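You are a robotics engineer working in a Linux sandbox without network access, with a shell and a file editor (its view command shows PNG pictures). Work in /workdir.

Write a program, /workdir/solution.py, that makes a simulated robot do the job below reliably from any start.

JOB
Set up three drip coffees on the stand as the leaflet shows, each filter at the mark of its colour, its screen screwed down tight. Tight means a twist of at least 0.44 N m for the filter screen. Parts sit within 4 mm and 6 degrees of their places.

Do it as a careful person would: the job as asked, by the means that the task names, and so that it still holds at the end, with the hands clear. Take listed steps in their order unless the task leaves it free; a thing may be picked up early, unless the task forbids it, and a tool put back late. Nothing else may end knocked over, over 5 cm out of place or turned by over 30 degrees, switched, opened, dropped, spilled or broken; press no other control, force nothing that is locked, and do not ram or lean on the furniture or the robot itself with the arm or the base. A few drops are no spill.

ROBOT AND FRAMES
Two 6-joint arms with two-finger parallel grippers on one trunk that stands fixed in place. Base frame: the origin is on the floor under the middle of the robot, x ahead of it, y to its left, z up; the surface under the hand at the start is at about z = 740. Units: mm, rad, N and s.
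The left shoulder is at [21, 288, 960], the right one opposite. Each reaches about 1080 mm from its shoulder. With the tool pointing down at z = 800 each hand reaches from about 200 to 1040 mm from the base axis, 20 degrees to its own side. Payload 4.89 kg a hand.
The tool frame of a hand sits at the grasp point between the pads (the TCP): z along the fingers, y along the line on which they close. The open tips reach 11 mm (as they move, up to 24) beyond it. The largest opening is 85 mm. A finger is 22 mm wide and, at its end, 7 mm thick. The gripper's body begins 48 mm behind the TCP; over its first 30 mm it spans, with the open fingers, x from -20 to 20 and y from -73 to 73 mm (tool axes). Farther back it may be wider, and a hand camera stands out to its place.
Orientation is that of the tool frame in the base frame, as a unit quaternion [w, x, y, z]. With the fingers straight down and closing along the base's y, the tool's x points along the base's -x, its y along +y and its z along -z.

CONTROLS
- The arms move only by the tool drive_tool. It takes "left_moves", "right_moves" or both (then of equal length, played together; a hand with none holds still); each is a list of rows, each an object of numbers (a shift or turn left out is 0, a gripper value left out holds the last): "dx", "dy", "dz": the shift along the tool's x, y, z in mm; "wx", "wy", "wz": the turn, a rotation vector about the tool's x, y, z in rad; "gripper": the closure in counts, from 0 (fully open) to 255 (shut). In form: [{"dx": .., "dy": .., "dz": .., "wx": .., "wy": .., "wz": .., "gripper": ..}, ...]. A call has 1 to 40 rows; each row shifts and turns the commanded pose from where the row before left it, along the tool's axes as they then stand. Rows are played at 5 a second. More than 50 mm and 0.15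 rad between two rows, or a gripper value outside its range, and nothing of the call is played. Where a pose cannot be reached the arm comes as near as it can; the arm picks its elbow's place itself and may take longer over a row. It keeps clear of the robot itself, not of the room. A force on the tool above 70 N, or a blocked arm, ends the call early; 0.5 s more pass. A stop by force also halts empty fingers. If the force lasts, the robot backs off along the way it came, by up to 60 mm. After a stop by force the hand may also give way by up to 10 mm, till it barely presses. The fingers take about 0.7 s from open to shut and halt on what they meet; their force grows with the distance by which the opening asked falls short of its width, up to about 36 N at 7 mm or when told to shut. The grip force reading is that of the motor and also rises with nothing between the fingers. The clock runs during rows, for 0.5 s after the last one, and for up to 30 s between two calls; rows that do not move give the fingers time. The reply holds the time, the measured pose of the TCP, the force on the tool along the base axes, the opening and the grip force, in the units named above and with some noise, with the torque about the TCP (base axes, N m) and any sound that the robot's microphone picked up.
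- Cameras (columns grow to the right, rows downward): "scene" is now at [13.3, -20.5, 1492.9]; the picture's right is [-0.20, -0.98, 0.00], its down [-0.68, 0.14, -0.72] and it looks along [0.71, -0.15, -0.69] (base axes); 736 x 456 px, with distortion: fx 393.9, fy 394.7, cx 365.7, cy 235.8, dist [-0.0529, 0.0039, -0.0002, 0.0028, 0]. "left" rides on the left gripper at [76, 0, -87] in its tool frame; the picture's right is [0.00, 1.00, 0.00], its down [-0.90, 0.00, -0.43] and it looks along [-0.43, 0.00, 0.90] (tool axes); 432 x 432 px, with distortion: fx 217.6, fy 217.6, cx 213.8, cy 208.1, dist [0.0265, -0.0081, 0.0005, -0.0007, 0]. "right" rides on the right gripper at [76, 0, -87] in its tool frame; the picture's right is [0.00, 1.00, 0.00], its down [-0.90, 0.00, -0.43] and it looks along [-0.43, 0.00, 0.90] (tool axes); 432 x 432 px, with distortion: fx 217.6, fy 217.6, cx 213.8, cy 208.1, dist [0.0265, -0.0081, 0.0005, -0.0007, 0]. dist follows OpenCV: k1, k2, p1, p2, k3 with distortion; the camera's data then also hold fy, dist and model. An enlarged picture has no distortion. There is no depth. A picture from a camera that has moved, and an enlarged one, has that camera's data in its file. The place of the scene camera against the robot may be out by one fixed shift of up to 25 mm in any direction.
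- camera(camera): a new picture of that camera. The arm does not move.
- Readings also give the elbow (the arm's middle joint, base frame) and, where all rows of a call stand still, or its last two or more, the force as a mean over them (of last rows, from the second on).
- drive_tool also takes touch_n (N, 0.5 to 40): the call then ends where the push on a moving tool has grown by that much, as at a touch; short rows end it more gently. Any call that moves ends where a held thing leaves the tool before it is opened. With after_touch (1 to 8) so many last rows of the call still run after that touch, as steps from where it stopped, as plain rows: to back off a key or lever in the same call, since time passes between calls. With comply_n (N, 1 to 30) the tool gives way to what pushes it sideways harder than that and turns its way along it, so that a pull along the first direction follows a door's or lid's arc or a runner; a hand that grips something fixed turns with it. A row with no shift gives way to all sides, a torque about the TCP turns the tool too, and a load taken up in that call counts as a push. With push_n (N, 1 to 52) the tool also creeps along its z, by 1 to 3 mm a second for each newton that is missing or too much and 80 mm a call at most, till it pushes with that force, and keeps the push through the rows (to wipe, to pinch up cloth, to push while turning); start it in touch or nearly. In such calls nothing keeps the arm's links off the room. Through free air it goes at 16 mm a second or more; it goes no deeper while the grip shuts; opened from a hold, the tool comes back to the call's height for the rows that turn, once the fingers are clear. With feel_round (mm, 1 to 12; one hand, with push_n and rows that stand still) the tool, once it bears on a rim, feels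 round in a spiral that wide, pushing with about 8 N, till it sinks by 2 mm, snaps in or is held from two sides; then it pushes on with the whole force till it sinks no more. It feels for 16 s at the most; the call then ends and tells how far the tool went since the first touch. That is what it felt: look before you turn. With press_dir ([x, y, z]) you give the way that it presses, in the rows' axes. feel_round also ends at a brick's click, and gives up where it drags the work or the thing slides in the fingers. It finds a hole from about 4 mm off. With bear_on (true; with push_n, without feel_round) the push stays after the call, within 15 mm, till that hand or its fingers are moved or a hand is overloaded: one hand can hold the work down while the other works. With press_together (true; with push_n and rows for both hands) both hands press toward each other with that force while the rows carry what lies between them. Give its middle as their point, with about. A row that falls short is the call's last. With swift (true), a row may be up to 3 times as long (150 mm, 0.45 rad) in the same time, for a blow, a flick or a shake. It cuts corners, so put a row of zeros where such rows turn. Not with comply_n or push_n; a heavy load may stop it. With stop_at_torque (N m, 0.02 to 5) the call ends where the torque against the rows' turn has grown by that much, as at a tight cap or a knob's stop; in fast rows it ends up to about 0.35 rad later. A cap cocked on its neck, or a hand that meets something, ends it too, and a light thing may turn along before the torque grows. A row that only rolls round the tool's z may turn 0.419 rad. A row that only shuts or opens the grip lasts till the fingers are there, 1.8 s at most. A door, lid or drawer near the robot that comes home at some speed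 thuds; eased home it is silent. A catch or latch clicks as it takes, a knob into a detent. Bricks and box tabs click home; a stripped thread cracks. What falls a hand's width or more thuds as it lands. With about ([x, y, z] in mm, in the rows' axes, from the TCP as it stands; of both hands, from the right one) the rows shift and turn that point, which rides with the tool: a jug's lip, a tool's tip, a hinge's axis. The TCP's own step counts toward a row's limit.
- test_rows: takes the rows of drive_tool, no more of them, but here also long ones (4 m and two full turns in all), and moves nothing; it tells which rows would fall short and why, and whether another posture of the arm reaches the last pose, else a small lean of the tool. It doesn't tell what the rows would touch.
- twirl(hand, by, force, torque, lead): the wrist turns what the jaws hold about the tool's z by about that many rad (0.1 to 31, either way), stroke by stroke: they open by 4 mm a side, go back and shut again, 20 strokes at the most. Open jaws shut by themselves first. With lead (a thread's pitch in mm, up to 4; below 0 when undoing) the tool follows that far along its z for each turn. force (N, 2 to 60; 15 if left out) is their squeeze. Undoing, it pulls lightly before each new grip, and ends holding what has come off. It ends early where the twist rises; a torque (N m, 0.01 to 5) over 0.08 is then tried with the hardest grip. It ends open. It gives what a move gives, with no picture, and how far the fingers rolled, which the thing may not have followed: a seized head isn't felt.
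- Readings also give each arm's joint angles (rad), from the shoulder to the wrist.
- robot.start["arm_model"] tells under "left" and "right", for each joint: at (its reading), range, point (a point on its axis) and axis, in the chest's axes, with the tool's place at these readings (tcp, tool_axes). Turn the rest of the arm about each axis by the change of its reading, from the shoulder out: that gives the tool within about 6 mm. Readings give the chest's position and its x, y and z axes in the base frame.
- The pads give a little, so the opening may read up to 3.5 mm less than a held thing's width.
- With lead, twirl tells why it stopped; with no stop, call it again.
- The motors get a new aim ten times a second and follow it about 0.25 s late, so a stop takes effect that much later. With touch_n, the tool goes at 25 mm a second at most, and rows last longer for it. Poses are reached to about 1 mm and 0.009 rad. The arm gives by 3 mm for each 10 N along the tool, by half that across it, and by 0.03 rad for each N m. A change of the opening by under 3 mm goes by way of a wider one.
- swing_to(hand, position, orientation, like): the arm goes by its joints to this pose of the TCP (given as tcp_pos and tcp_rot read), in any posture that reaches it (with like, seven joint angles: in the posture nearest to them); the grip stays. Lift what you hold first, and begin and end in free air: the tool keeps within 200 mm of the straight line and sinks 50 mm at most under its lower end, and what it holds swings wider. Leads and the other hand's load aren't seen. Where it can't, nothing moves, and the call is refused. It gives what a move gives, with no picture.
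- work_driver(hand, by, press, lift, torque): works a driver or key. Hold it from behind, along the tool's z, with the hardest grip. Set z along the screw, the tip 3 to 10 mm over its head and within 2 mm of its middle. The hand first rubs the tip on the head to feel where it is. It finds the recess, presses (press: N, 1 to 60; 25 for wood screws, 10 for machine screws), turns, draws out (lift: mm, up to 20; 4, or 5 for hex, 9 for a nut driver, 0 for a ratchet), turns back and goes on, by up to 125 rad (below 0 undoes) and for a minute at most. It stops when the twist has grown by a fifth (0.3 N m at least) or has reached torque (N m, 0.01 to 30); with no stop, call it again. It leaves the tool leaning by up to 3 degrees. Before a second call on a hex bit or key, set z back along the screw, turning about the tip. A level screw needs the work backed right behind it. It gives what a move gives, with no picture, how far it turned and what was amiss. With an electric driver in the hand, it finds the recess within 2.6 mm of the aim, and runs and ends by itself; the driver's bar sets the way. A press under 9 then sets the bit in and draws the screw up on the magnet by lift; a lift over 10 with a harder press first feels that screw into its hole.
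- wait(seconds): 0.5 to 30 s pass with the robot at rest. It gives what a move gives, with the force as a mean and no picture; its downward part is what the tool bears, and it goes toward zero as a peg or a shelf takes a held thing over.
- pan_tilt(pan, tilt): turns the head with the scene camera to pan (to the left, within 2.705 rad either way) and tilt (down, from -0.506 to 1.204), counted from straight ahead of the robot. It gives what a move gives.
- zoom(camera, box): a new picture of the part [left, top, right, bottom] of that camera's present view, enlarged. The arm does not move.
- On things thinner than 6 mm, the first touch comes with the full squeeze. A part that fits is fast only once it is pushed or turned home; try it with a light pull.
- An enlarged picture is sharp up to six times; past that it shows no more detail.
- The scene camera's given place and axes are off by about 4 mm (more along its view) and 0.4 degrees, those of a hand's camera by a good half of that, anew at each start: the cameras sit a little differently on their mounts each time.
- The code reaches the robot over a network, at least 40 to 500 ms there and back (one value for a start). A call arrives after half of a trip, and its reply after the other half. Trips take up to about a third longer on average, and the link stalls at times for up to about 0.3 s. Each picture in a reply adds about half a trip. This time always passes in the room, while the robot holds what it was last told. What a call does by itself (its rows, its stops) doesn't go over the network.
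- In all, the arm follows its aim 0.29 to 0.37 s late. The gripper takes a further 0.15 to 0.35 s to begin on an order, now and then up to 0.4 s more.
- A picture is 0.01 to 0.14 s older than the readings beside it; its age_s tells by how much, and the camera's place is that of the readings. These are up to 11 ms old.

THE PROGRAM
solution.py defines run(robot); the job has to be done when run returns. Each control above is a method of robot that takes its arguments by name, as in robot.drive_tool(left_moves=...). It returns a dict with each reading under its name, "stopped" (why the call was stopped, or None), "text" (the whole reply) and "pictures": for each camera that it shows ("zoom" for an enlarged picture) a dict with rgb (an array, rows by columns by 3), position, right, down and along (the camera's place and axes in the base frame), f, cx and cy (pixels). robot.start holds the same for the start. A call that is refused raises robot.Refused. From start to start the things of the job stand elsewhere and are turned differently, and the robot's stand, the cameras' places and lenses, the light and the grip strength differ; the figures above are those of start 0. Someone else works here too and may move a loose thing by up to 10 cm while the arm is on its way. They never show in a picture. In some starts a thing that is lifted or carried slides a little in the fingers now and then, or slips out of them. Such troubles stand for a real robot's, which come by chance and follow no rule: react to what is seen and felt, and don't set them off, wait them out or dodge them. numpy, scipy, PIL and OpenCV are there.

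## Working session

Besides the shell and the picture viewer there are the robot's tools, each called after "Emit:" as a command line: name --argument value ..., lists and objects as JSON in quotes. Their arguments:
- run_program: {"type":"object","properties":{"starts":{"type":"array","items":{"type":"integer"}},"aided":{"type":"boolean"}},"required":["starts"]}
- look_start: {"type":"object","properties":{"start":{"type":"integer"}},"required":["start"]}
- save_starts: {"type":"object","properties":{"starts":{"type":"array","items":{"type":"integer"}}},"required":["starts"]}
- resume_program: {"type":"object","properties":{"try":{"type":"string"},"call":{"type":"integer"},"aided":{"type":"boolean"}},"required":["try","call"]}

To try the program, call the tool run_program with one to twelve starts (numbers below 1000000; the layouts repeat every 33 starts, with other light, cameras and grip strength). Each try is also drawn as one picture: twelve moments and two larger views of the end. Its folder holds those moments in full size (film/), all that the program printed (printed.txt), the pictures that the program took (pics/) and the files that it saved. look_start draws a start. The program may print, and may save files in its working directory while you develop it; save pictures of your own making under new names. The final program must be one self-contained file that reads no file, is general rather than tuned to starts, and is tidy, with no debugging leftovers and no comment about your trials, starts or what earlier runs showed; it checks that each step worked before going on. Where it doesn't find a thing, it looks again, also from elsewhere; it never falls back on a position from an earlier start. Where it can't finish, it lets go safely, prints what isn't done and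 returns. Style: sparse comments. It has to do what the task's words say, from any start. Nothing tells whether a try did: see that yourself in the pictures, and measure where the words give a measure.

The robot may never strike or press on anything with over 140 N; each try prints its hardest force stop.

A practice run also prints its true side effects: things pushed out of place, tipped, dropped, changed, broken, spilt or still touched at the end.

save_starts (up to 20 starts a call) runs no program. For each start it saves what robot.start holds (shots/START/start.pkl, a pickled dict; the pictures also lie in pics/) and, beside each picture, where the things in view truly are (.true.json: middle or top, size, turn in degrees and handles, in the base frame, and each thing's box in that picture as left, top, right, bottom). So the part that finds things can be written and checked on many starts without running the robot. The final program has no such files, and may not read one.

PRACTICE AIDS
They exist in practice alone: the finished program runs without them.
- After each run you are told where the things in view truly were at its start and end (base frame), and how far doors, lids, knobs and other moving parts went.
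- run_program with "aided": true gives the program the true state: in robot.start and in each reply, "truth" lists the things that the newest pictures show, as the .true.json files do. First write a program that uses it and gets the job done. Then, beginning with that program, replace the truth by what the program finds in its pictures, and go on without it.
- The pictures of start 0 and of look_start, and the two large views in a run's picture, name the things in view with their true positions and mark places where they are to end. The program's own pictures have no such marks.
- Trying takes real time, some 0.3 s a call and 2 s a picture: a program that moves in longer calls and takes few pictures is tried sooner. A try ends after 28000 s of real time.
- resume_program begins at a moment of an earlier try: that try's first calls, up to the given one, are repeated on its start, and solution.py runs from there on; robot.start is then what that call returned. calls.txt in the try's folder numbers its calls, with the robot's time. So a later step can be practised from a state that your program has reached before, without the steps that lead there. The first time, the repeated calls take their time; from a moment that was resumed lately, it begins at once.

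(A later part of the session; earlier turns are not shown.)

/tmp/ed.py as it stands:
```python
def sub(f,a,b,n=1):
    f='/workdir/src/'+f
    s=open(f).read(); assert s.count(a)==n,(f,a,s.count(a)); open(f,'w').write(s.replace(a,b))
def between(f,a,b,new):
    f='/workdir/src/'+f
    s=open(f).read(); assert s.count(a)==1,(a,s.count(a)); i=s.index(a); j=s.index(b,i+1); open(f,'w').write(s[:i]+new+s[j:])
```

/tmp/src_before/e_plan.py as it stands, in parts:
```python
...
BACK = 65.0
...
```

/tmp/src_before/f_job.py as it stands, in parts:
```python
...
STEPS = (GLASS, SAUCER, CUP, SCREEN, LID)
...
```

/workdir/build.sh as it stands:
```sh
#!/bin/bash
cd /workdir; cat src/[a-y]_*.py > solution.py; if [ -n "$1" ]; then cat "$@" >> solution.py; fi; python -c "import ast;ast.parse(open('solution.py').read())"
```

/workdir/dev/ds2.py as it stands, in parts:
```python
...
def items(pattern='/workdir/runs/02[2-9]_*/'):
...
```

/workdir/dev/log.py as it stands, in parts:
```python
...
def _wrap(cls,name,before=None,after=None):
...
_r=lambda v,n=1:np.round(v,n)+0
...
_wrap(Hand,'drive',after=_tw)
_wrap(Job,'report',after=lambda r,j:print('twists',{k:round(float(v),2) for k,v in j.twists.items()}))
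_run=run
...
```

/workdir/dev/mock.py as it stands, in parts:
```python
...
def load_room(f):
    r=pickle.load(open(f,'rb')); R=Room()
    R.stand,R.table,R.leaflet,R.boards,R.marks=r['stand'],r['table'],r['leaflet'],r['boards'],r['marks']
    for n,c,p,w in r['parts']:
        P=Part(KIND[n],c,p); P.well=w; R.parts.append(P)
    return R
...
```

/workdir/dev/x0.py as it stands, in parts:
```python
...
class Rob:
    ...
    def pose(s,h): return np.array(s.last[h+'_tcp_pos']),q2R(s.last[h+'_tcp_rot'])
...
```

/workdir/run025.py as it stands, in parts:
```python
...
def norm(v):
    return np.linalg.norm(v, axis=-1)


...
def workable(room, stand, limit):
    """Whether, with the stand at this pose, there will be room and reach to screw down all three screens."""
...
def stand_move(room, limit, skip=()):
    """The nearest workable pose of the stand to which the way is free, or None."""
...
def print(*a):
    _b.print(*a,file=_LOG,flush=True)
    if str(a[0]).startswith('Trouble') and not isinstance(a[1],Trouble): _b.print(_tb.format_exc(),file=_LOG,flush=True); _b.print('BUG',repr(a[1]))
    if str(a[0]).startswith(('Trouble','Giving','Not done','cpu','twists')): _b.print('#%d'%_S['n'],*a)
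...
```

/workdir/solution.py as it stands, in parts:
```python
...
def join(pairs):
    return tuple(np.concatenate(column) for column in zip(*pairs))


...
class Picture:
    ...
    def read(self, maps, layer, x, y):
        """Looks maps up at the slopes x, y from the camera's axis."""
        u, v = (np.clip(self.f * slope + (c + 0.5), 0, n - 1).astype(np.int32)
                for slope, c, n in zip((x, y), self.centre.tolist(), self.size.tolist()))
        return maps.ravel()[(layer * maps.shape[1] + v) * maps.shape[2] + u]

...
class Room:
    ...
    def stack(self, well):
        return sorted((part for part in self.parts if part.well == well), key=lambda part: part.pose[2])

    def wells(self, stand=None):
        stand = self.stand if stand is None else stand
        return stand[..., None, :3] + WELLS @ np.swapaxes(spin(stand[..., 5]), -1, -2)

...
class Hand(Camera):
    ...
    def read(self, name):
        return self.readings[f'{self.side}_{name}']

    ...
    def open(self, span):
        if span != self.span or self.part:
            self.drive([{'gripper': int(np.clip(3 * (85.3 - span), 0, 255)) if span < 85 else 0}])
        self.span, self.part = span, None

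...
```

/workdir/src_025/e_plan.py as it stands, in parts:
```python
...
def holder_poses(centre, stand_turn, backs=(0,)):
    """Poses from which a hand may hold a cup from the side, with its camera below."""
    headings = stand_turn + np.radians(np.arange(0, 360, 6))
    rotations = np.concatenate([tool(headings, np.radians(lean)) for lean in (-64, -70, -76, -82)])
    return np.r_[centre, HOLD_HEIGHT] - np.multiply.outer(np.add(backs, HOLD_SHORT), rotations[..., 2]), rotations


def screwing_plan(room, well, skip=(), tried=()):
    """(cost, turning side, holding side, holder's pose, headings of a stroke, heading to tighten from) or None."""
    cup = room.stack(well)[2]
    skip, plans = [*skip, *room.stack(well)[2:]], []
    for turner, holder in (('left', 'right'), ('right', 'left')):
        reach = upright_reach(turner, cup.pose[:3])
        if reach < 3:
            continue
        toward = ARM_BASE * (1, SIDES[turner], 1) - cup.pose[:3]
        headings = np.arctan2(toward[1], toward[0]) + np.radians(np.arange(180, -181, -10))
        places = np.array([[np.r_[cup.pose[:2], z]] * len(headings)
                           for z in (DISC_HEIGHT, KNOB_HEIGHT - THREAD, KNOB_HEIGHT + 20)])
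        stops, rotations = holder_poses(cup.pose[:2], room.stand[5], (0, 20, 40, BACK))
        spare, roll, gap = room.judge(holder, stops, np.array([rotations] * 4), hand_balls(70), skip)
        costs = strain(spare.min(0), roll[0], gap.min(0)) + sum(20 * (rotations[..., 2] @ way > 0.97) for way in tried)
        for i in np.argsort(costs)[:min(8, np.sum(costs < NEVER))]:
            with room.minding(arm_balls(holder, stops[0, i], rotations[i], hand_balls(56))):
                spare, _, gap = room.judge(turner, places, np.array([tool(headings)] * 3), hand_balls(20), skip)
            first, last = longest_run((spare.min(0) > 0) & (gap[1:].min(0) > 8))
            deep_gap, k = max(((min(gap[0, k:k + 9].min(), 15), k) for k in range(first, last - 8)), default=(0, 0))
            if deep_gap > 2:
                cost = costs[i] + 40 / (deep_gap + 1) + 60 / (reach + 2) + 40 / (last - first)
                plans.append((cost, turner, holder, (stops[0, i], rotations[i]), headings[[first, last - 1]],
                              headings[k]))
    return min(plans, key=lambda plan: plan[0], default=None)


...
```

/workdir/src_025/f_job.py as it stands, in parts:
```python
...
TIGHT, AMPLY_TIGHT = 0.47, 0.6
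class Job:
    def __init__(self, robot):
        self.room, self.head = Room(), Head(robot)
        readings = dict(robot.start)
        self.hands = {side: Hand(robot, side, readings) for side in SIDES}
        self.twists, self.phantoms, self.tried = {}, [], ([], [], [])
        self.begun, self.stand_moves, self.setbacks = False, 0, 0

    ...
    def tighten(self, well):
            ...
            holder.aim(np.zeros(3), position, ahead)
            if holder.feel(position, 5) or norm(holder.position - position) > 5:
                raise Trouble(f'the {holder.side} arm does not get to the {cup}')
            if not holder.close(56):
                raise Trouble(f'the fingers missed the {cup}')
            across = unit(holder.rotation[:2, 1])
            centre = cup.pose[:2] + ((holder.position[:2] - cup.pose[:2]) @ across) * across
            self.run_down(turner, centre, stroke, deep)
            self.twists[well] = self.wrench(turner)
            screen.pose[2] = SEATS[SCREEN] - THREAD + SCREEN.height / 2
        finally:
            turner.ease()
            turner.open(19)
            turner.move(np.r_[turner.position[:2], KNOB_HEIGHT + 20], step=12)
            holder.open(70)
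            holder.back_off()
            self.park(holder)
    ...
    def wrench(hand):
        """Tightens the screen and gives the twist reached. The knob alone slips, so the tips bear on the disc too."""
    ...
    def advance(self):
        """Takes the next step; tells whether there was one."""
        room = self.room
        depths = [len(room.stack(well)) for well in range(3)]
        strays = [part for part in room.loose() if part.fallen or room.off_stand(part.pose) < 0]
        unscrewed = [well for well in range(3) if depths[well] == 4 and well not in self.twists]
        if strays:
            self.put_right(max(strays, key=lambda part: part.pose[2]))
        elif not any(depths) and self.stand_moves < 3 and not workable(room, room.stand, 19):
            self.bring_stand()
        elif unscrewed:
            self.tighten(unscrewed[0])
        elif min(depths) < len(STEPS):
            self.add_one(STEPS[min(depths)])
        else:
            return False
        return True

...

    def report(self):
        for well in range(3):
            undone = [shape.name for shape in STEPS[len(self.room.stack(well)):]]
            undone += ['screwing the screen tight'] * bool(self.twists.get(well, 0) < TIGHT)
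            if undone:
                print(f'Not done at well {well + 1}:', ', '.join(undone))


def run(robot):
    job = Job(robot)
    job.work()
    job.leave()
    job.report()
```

```bash
cd /workdir && ls runs/025_start43/ runs/025_start43/pics | head -30; ls runs/025_start43/pics | grep -E "^(59[0-9]|60[0-9]|61[0-3])"; sed -n 325,345p runs/025_start43/log.txt | cut -c1-250; for s in 8 9 11 40; do echo == $s; grep -B9 -A3 "^Trouble" runs/025_start$s/log.txt | cut -c1-220; done
```

```text
runs/025_start43/:
calls.txt
film
film.png
log.txt
pics
printed.txt
room.pkl
room1.pkl
room2.pkl
room3.pkl
room4.pkl
room5.pkl
room6.pkl
room7.pkl
solution.py

runs/025_start43/pics:
000_left.json
000_left.png
000_right.json
000_right.png
000_scene.json
000_scene.png
005_zoom.json
005_zoom.png
006_zoom.json
006_zoom.png
007_zoom.json
007_zoom.png
    aim [-0.17  0.04]
    #483 feel right True short [-0.6 -0.2  5.7] F [0.3, -0.8, 1.1]
 1094/1923 #485 TIGHTEN 2
  screwing 10.5 right holder z [ 0.72 -0.66 -0.24] [  -3. -333.] -183
    aim [ 31.87 -29.41]
    #494 feel left False short [-0.4  0.7 -0.5] F [0.8, -1.1, -0.8]
    close left 56 True 54.2
    aim [ 0.29 -0.1 ]
    close right 16 True 15.9
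    #501 tw False 0.02 -0.04 [0.2, -0.2, 4.6] [686.8, -102.8, 900.2] 15.9 hd 36 ([('cup', -174.0), ('een', -114.0)], 501)
    aim [-0.21 -0.5 ]
    close right 16 True 15.7
    #511 tw False -0.01 0.0 [0.1, -0.1, 5.7] [686.5, -103.2, 899.0] 15.7 hd 36 ([('cup', -174.0), ('een', -74.0)], 511)
    aim [0.85 0.76]
    close right 16 True 15.7
    #521 tw False 0.06 -0.08 [-0.6, 0.9, 2.9] [685.8, -103.9, 896.7] 15.7 hd 36 ([('cup', -174.0), ('een', -35.0)], 521)
    aim [-0.51  0.54]
    close right 16 True 15.6
    #531 STOP stopped in row 12 (right hand): the torque grew by the amount asked; the commanded pose is now the measured one
    #531 tw True -0.12 0.14 [-0.8, -0.9, 0.4] [686.1, -103.6, 896.5] 15.3 hd -118 ([('cup', -174.0), ('een', -133.0)], 531)
    aim [0.21 0.2 ]
== 8
  #149 refine STANDING red saucer 0.89 [833.3 -26.4 826.5] moved [-0.7  0.7  0. ] tilt 0.1 truth d=[ 1.3 -0.4 -0.5] tilt 0
  #149 refine LOOSE red saucer 0.89 [833.2 -26.4 826.4] moved [-0.7  0.7 -0.1] tilt 0.1 truth d=[ 1.2 -0.4 -0.6] tilt 0
  301/ 570 #149 carry gold saucer cost 3.5 1
  301/ 570 #149 PICK gold saucer [ 667. -183.  754.] right head 60 lean 0 
  #153 refine LOOSE gold saucer 0.91 [ 672.3 -185.8  749.7] moved [ 0.2 -0.2 -1.2] tilt 0.2 truth d=[0.3 0.2 0.7] tilt 0
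  #153 refine LEVEL gold saucer 0.92 [ 672.3 -185.8  749.8] moved [0. 0. 0.] tilt 0.2 truth d=[0.3 0.2 0.8] tilt 0
    aim [0.1  0.39]
    #160 feel right False short [0.8 1.1 0.3] F [0.7, 0.7, -0.5]
    close right 80 False 0.2
Trouble: the fingers missed the gold saucer
  339/ 643 #169 stand [ 825.2  -120.33    4.72] ['red', 'gold', 'blue'] table [ 5.9273e+02 -1.2078e+02 -1.0000e-02] leaflet [1017.85, -104.61, 0.15] boards [[816.96, 193.47, 0.0], [830.93, -446.47, -0.04]] missing [] mou
  truth [('blue filter cup', [974.0, -459.0, 770.0], 13)]
  loose [('gold lid', [745.0, -550.0, 763.0], 1), ('gold saucer', [707.0, -106.0, 753.0], 1), ('blue lid', [737.0, -425.0, 763.0], 1), ('gold cup', [937.0, -364.0, 769.0], 0), ('blue saucer', [669.0, 83.0, 754.0], 11), (
== 9
    #541 feel right True short [-0.8  0.5  5.8] F [0.5, -0.1, 1.9]
 1058/1870 #543 TIGHTEN 2
 1058/1870 #543 MAKE_WAY
 1058/1871 #543 carry red lid cost 3.5 None
 1058/1871 #543 PICK red lid [ 734. -163.  763.] right head 315 lean 0 
  #547 refine LOOSE red lid 0.71 [ 739.8 -164.3  758.2] moved [-0.6  0.2 -0.9] tilt 0.5 truth d=[-0.2 -0.3  0.2] tilt 0
  #547 refine LEVEL red lid 0.72 [ 739.8 -164.3  758.5] moved [0.  0.  0.3] tilt 0.1 truth d=[-0.2 -0.3  0.5] tilt 0
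    #549 feel right False short [ 1.5  1.2 -0.8] F [-0.1, -1.0, 0.3]
    close right 18 False 0.1
Trouble: the fingers missed the red lid
 1086/1916 #558 stand [844.73 -71.82   4.71] ['red', 'gold', 'blue'] table [657.62 -69.25   0.  ] leaflet [1073.28, -66.41, -0.2] boards [[865.82, 244.36, 0.0], [863.24, -384.55, 0.0]] missing [] mount [-8.3 15.8  0. ]
  truth []
  loose [('gold lid', [791.0, -420.0, 763.0], 0), ('blue lid', [731.0, 12.0, 763.0], 2), ('red lid', [743.0, -94.0, 763.0], 1)]
== 11
    aim [-0.67  0.74]
  #231 refine STANDING blue saucer 0.86 [ 833.3 -214.6  826.9] moved [ 0.1 -0.8  0.4] tilt 0.2 truth d=[ 0.3 -0.6 -0.1] tilt 0
  #231 refine LOOSE blue saucer 0.87 [ 833.3 -214.6  826.8] moved [ 0.1 -0.7  0.3] tilt 0.7 truth d=[ 0.3 -0.6 -0.2] tilt 0
  469/ 755 #231 carry red cup cost 5.7 0
  469/ 755 #231 PICK red cup [1008. -434.  769.] right head 30 lean 20 
  #236 refine LOOSE red cup 0.97 [1011.1 -435.4  764.7] moved [-1.5 -1.2 -1.1] tilt 0.2 truth d=[ 0.1 -0.4 -0.3] tilt 0
  #236 refine LEVEL red cup 0.98 [1011.2 -435.4  764.7] moved [0. 0. 0.] tilt 0.1 truth d=[ 0.2 -0.4 -0.3] tilt 0
    #238 feel right False short [-0.7  0.3 -0.7] F [-0.2, -0.3, -0.2]
    close right 56 False 0.0
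Trouble: the fingers missed the red cup
  505/ 815 #247 stand [ 824.66 -120.32    4.71] ['red', 'gold', 'blue'] table [ 607.9  -118.23    0.  ] leaflet [1016.94, -154.53, 0.0] boards [[819.52, 195.65, 0.0], [814.58, -436.07, 0.0]] missing [] mount [-12.7   9.5
  truth [('blue filter cup', [675.0, -411.0, 770.0], 13)]
  loose [('blue lid', [645.0, -507.0, 762.0], 1), ('screen', [765.0, -531.0, 766.0], 1), ('screen', [796.0, -450.0, 766.0], 1), ('screen', [809.0, -354.0, 766.0], 1), ('red lid', [662.0, -108.0, 763.0], 2), ('gold lid', 
== 40
  #129 refine STANDING glass 0.75 [852.9 -70.9 788.2] moved [-1.2 -0.3  0.2] tilt 0.1 truth d=[-0.1  0.1  0.2] tilt 0
  #129 refine LOOSE glass 0.75 [852.9 -71.  788.2] moved [-1.2 -0.3  0.2] tilt 0.2 truth d=[-0.1  0.   0.2] tilt 0
  293/ 507 #129 carry glass cost 4.4 0
  293/ 507 #129 PICK glass [ 748. -103.  778.] left head 30 lean 0 
  #133 refine LOOSE glass 0.75 [ 748.4 -103.2  775.9] moved [ 0.6 -0.3 -1.9] tilt 0.2 truth d=[ 0.4 -1.2 -0.1] tilt 0
  #133 refine LEVEL glass 0.75 [ 748.3 -103.2  775.9] moved [-0.1  0.   0. ] tilt 0.2 truth d=[ 0.3 -1.2 -0.1] tilt 0
    #135 feel left False short [-0.2  0.2  1.2] F [-0.7, -0.5, -0.1]
    close left 56 True 55.2
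    #137 STOP stopped in row 4 (left hand): the held thing left the tool; the commanded pose is now the measured one
Trouble: the left hand was stopped
  #145 locate scene glass tint from [ 759. -124.  779.] 0.76 ([761.1, -125.0, 776.5], 'tilt 0') truth d=[ 0.1 -1.   0.5] tilt 0
  #146 locate scene glass tint from [ 757. -125.  781.] 0.76 ([761.1, -125.0, 776.5], 'tilt 0') truth d=[ 0.1 -1.   0.5] tilt 0
  #147 locate scene glass tint from [ 899. -182.  774.] 0.50 ([866.7, -167.4, 785.3], 'tilt 91') truth d=[13.7 -2.4 -2.7] tilt 0
```

```bash
cd /workdir && ls runs/025_start43/film; ls runs/025_start43/pics | tail -5;  ls runs/025_start43/pics | wc -l; cat runs/025_start43/printed.txt | tail -5
```

```text
00_0s.png
01_104s.png
02_152s.png
03_250s.png
04_391s.png
05_545s.png
06_839s.png
07_1095s.png
08_1363s.png
09_1687s.png
10_1978s.png
11_2402s.png
962_zoom.png
965_zoom.json
965_zoom.png
967_zoom.json
967_zoom.png
516
#904 Trouble: a lid is missing
#904 Giving up.
#905 Not done at well 2: lid
#905 twists {0: 0.61, 1: 0.62, 2: 0.58}
#905 cpu 568 s, real 3728 s, robot 2401 s, peak 284 MB
```

View /workdir/runs/025_start43/film.png

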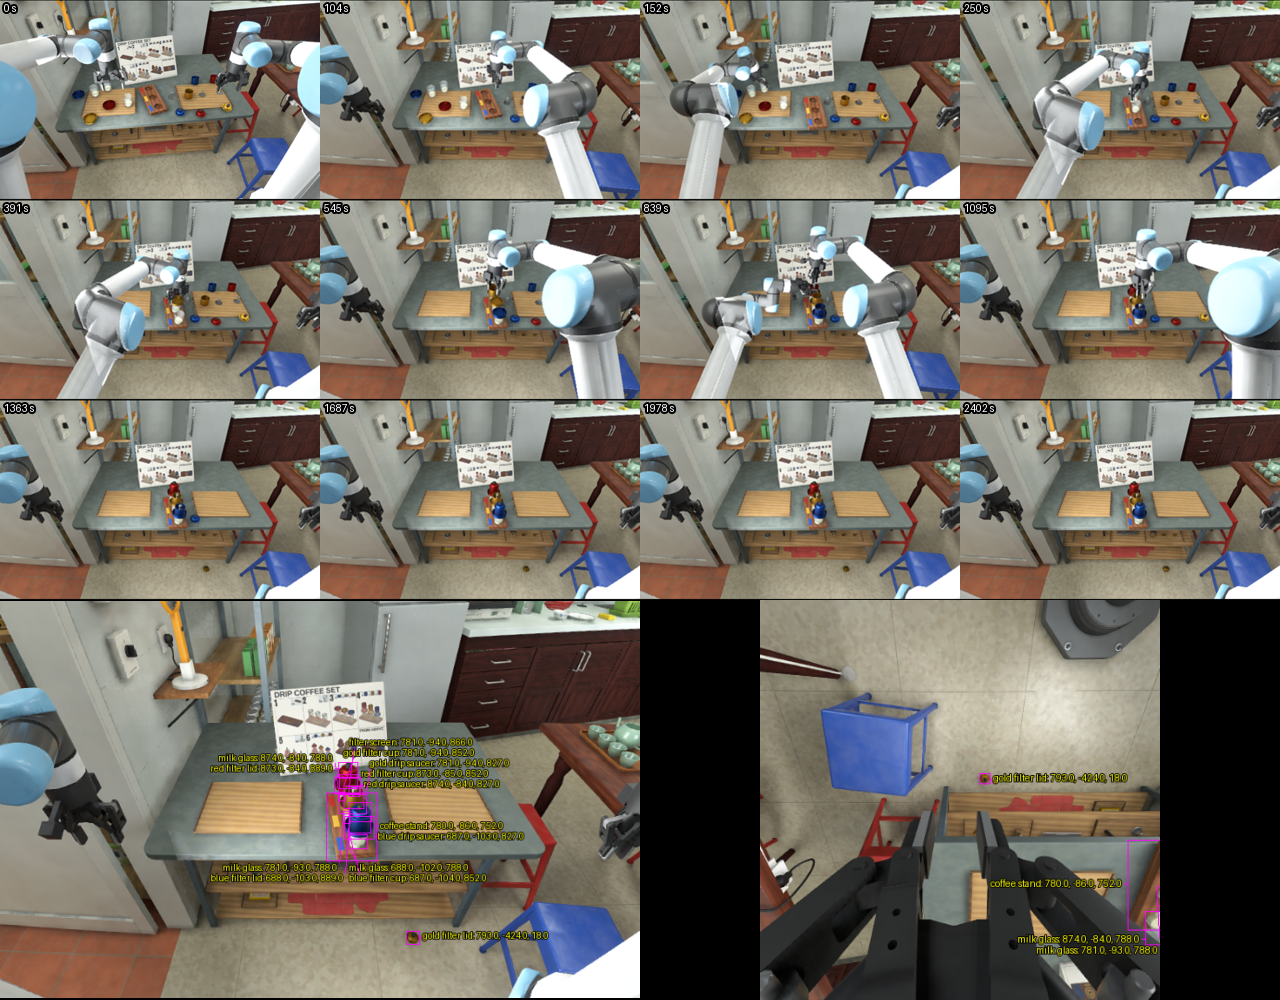

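```bash
cd /workdir && for f in $(grep -l "left the tool\|slipped out\|turned in the fingers" runs/*/log.txt runs/*/printed.txt 2>/dev/null); do echo "== $f"; grep -n -B12 -A6 "left the tool\|slipped out\|turned in the fingers" $f | grep -E "PICK|PLACE|left the tool|slipped|heard|truth \[|turned" | cut -c1-200 | head -8; done; ls runs | cut -d_ -f1 | uniq -c | tr '\n' ' '
```

```text
== runs/018_start0/log.txt
19-  153/ 281 #58 PLACE glass [ 815.9 -185.3  788. ] 1 head 0
26-  167/ 334 #67 PICK glass [907.  96. 782.] left head 30 lean 10
29-  182/ 363 #75 PLACE glass [ 722.2 -185.   788. ] 0 head 15
30:    #76 STOP stopped in row 12 (left hand): the held thing left the tool; the commanded pose is now the measured one
33-  truth [('red drip saucer', [673.0, 215.0, 756.0], 20), ('milk glass', [750.0, -17.0, 766.0], 87), ('blue filter cup', [949.0, -348.0, 772.0], 17)]
36-  truth [('red drip saucer', [673.0, 215.0, 756.0], 20), ('milk glass', [750.0, -17.0, 766.0], 87), ('blue filter cup', [949.0, -348.0, 772.0], 17)]
== runs/018_start1/log.txt
77-  332/ 712 #185 PLACE blue cup [849.9  14.5 852. ] 2 head 60
84-  350/ 769 #199 PICK gold cup [1074. -370.  764.] right head 30 lean 38
87-  366/ 800 #208 PLACE gold cup [785.6 -56.4 852. ] 1 head 60
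88:    #209 STOP stopped in row 7 (right hand): the held thing left the tool; the commanded pose is now the measured one
91-  truth [('blue filter lid', [718.0, -300.0, 763.0], 14)]
92-  375/ 844 #216 PICK gold cup [1056. -325.  769.] right head 45 lean 38
== runs/018_start4/log.txt
61-  348/ 729 #147 PICK blue saucer [742. 210. 755.] right head 75 lean 10
65-  379/ 780 #161 PLACE blue saucer [ 833.5 -212.8  826.5] 2 head 45
66-    #162 ['heard: thud']
67:    #162 STOP stopped in row 10 (right hand): the held thing left the tool; the commanded pose is now the measured one
70-  truth [('blue filter lid', [674.0, -330.0, 763.0], 13)]
71-  389/ 825 #169 PICK blue saucer [750. 139. 755.] right head 75 lean 0
== runs/018_start5/log.txt
9-   95/ 199 #33 PLACE glass [ 858.8 -145.7  788. ] 0 head 285
16-  112/ 252 #45 PICK glass [900. 457. 775.] left head 330 lean 10
19-  126/ 289 #53 PLACE glass [791.2 -80.4 788. ] 1 head 285
20:    #54 STOP stopped in row 7 (left hand): the held thing left the tool; the commanded pose is now the measured one
23-  truth []
24-  134/ 337 #61 PICK glass [903. 462. 780.] left head 330 lean 10
== runs/023_start5/log.txt
62-  219/ 366 #105 PICK red saucer [815. 245. 757.] left head 315 lean 30 
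67:    #119 STOP stopped in row 4 (left hand): the held thing left the tool; the commanded pose is now the measured one
== runs/025_start40/log.txt
56-  293/ 507 #129 PICK glass [ 748. -103.  778.] left head 30 lean 0 
61:    #137 STOP stopped in row 4 (left hand): the held thing left the tool; the commanded pose is now the measured one
== runs/025_start43/log.txt
395- 1312/2388 #595 PICK gold lid [ 723. -503.  762.] right head 75 lean 0 
400:Trouble: the gold lid slipped out
401-    #604 ['heard: thud, thud, thud']
406-  truth [('gold filter lid', [793.0, -424.0, 18.0], 0)]
== runs/017_start3/printed.txt
227-  863/1710 #495 PICK red lid [ 706. -410.  764.] right head 30 lean 10
230-  878/1730 #503 PLACE red lid [832.6  26.7 889. ] 0 head 60
231-    #504 ['heard: thud']
232:    #504 STOP stopped in row 10 (right hand): the held thing left the tool; the commanded pose is now the measured one
235-  887/1756 #511 PICK red lid [ 728. -351.  763.] right head 30 lean 10
238-  908/1778 #518 PLACE red lid [832.6  26.7 889. ] 0 head 60
245-  925/1810 #531 PICK gold lid [ 686. -590.  762.] right head 270 lean 0
248-  941/1829 #539 PLACE gold lid [834.3 -68.2 889. ] 1 head 315
== runs/025_start43/printed.txt
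1:#603 Trouble: the gold lid slipped out
      1 002       1 003       1 004       1 005       1 006       1 007       1 008       1 009       1 010       1 011       1 012       1 013       1 014       4 015       1 016       1 017      12 018       1 019       1 020       2 021       3 022       6 023      12 024      12 025 
```

```bash
cd /workdir && cat > dev/sm.py <<'E'
import sys; sys.path.insert(0,'/workdir/dev')
from mock import *
for f in sys.argv[1:]:
    r=load_room(f)
    if workable(r,r.stand,19): print(f.split('/')[1],'ok'); continue
    out=[]
    for lim in (15,17,19,22,26):
        g=stand_move(r,lim); out.append('%d:%s'%(lim,None if g is None else '%.0fmm %.0fdeg'%(norm((g-r.stand)[:2]),np.degrees((g-r.stand)[5]))))
    print(f.split('/')[1],*out,sep='  |  ',flush=True)
E
export OMP_NUM_THREADS=1 OPENBLAS_NUM_THREADS=1; ./build.sh; (timeout 550 python dev/sm.py runs/025_*/room.pkl > /tmp/a.txt &  timeout 550 python dev/sm.py runs/024_*/room.pkl > /tmp/b.txt; wait); cat /tmp/a.txt /tmp/b.txt
```

```text
025_start11 ok
025_start13  |  15:10mm 18deg  |  17:0mm 18deg  |  19:0mm 18deg  |  22:0mm 0deg  |  26:0mm 0deg
025_start3 ok
025_start33  |  15:14mm 9deg  |  17:14mm 9deg  |  19:10mm 9deg  |  22:10mm 9deg  |  26:10mm 9deg
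025_start35  |  15:10mm 0deg  |  17:10mm 0deg  |  19:10mm 0deg  |  22:0mm 0deg  |  26:0mm 0deg
025_start4 ok
025_start40  |  15:30mm 0deg  |  17:30mm 0deg  |  19:30mm 0deg  |  22:30mm 0deg  |  26:30mm 0deg
025_start43  |  15:89mm -9deg  |  17:81mm -9deg  |  19:81mm -9deg  |  22:81mm -18deg  |  26:76mm -18deg
025_start5  |  15:60mm 45deg  |  17:40mm 45deg  |  19:51mm 45deg  |  22:10mm 27deg  |  26:0mm 27deg
025_start6 ok
025_start8 ok
025_start9  |  15:30mm 0deg  |  17:30mm 0deg  |  19:30mm 0deg  |  22:30mm 0deg  |  26:30mm 0deg
024_start0  |  15:22mm 9deg  |  17:14mm 9deg  |  19:14mm 9deg  |  22:10mm 9deg  |  26:10mm 9deg
024_start1  |  15:50mm 9deg  |  17:40mm 9deg  |  19:40mm 9deg  |  22:40mm 9deg  |  26:40mm 9deg
024_start10  |  15:89mm -9deg  |  17:86mm -9deg  |  19:86mm -9deg  |  22:73mm -27deg  |  26:76mm -18deg
024_start12  |  15:20mm 9deg  |  17:20mm 9deg  |  19:20mm 9deg  |  22:20mm 9deg  |  26:20mm 9deg
024_start14 ok
024_start15 ok
024_start16  |  15:30mm 9deg  |  17:30mm 9deg  |  19:30mm 9deg  |  22:30mm 9deg  |  26:30mm 9deg
024_start17 ok
024_start18  |  15:None  |  17:None  |  19:None  |  22:None  |  26:None
024_start19 ok
024_start2  |  15:10mm 0deg  |  17:10mm 0deg  |  19:10mm 0deg  |  22:0mm 0deg  |  26:0mm 0deg
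024_start7  |  15:30mm 0deg  |  17:30mm 0deg  |  19:30mm 0deg  |  22:30mm 0deg  |  26:30mm 0deg
```

```bash
cd /workdir && grep -h "heard" runs/02[45]*/log.txt | sed 's/#[0-9]*//' | sort | uniq -c | sort -rn | head; python - <<'E'
import sys; sys.path.insert(0,'/tmp')
from ed import *
sub('e_plan.py',"holder_poses(cup.pose[:2], room.stand[5], (0, 20, 40, BACK))","holder_poses(room.wells()[well, :2], room.stand[5], (0, 20, 40, BACK))")
sub('f_job.py',"self.twists, self.phantoms, self.tried = {}, [], ([], [], [])","self.phantoms, self.twists, self.tried = [], ([], [], []), ([], [], [])")
sub('f_job.py',"self.twists[well] = self.wrench(turner)","self.twists[well].append(self.wrench(turner))")
sub('f_job.py',"""        unscrewed = [well for well in range(3) if depths[well] == 4 and well not in self.twists]
""","""        unscrewed = [well for well, twists in enumerate(self.twists)
                     if depths[well] == 4 and max(twists, default=0) < TIGHT and len(twists) < 3]
""")
between('f_job.py',"    def report(self):","def run(robot):","""    def report(self):
        for well, twists in enumerate(self.twists):
            twist = max(twists, default=0)
            undone = [shape.name for shape in STEPS[len(self.room.stack(well)):]]
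            if twist < TIGHT:
                undone.append('screwing the screen tight')
            if undone:
                print(f'Not done at well {well + 1}:', ', '.join(undone))
            else:
                print(f'Well {well + 1} is set up, its screen tightened with {twist:.2f} N m.')


""")
s=open('dev/log.py').read()
s=s.replace("""_wrap(Job,'report',after=lambda r,j:print('twists',{k:round(float(v),2) for k,v in j.twists.items()}))""","""_wrap(Job,'report',after=lambda r,j:print('twists',[_r(np.array(v),2).tolist() for v in j.twists]))""")
open('dev/log.py','w').write(s)
E
./build.sh; export OMP_NUM_THREADS=1 OPENBLAS_NUM_THREADS=1; (python dev/sim.py runs/025_start{3,5,13}/room.pkl >/tmp/a.txt & python dev/sim.py runs/025_start{43,35,40}/room.pkl > /tmp/b.txt; wait); cat /tmp/a.txt /tmp/b.txt | cut -c1-200; awk 'length>120' solution.py | wc -l; python -m pyflakes solution.py 2>&1 | head; grep -n "#" solution.py | grep -v "^.*# ----" | cut -c1-160
```

```text
      1      ['heard: thud, thud, thud']
Well 1 is set up, its screen tightened with 0.56 N m.
Well 2 is set up, its screen tightened with 0.56 N m.
Well 3 is set up, its screen tightened with 0.56 N m.
025_start3 9s cpu, robot 527 s gl:6 gl:7 gl:6 sa:8 sa:6 sa:5 cu:4 cu:4 cu:5 sc:5 T:15 sc:4 T:15 sc:4 T:-1 make_way li*:3 T:11 li:7 li:5 li:4
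Well 1 is set up, its screen tightened with 0.56 N m.
Well 2 is set up, its screen tightened with 0.56 N m.
Well 3 is set up, its screen tightened with 0.56 N m.
025_start5 24s cpu, robot 516 s bring_stand (0,-60,-315) gl:7 gl:6 gl:5 sa:8 sa:7 sa:4 cu:4 cu:4 cu:3 sc:4 T:15 sc:4 T:12 sc:4 T:10 li:5 li:3 li:7
Well 1 is set up, its screen tightened with 0.56 N m.
Well 2 is set up, its screen tightened with 0.56 N m.
Well 3 is set up, its screen tightened with 0.56 N m.
025_start13 16s cpu, robot 505 s bring_stand (-10,0,-342) gl:6 gl:4 gl:7 sa:7 sa:3 sa:4 cu:4 cu:4 cu:3 sc:4 T:14 sc:4 T:12 sc:3 T:10 li:4 li:4 li:8
Well 1 is set up, its screen tightened with 0.56 N m.
Well 2 is set up, its screen tightened with 0.56 N m.
Well 3 is set up, its screen tightened with 0.56 N m.
025_start43 19s cpu, robot 521 s bring_stand (-80,-40,-9) gl:6 gl:4 gl:4 sa:7 sa:4 sa:6 cu:7 cu:4 cu:7 sc:5 T:14 sc:4 T:12 sc:5 T:10 li:5 li:3 li:4
Well 1 is set up, its screen tightened with 0.56 N m.
Well 2 is set up, its screen tightened with 0.56 N m.
Well 3 is set up, its screen tightened with 0.56 N m.
025_start35 8s cpu, robot 516 s bring_stand (-10,0,-360) gl:11 gl:5 gl:4 sa:11 sa:4 sa:6 cu:4 cu:3 cu:9 sc:4 T:11 sc:4 T:11 sc:4 T:15 li:4 li:3 li:6
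Well 1 is set up, its screen tightened with 0.56 N m.
Well 2 is set up, its screen tightened with 0.56 N m.
Well 3 is set up, its screen tightened with 0.56 N m.
025_start40 7s cpu, robot 533 s bring_stand (-30,0,0) gl:8 gl:5 gl:4 sa:7 sa:4 sa:9 cu:4 cu:7 cu:7 sc:5 T:14 sc:4 T:12 sc:5 T:12 li:5 li:4 li:4
0
python3.13: No module named pyflakes
207:# After each profile: the part as a pile of (radius, bottom, top), and the tilts at which it lies still.
225:# Height of each part's foot in the stack; the screen's is where it meets the thread.
417:# How far a pose may be from what is expected, in mm and rad.
689:        # The wall to the left, the shelf in its corner, and the furniture behind the robot.
944:    # Width where it is held, opening to take it, height of the fingertips over its foot.
946:    # For a fallen part: width and height of its broadest hold, and the tilt from which it drops back on its foot.
1480:            # Each seat has about a millimetre of play; it is used to keep the stack over its well.
```

```bash
cd /workdir && python - <<'E'
import ast,re,collections
s=open('solution.py').read(); t=ast.parse(s)
names=set()
for n in ast.walk(t):
    if isinstance(n,(ast.FunctionDef,ast.ClassDef)): names.add(n.name)
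    elif isinstance(n,ast.Name) and isinstance(n.ctx,ast.Store): names.add(n.id)
    elif isinstance(n,ast.Attribute) and isinstance(n.ctx,ast.Store): names.add(n.attr)
    elif isinstance(n,ast.alias): names.add(n.asname or n.name)
c=collections.Counter(re.findall(r'\w+',s))
print('used once:',[n for n in names if c[n]<2])
for f in [n for n in ast.walk(t) if isinstance(n,ast.FunctionDef)]:
    st={n.id for n in ast.walk(f) if isinstance(n,ast.Name) and isinstance(n.ctx,ast.Store)}|{a.arg for a in f.args.args}
    ld={n.id for n in ast.walk(f) if isinstance(n,ast.Name) and isinstance(n.ctx,ast.Load)}
    if st-ld-{'_','self'}: print(f.name,st-ld-{'_','self'})
E
./build.sh dev/log.py
```

```text
used once: ['__str__', 'run']
views {'eye'}
route {'x', 'y'}
```

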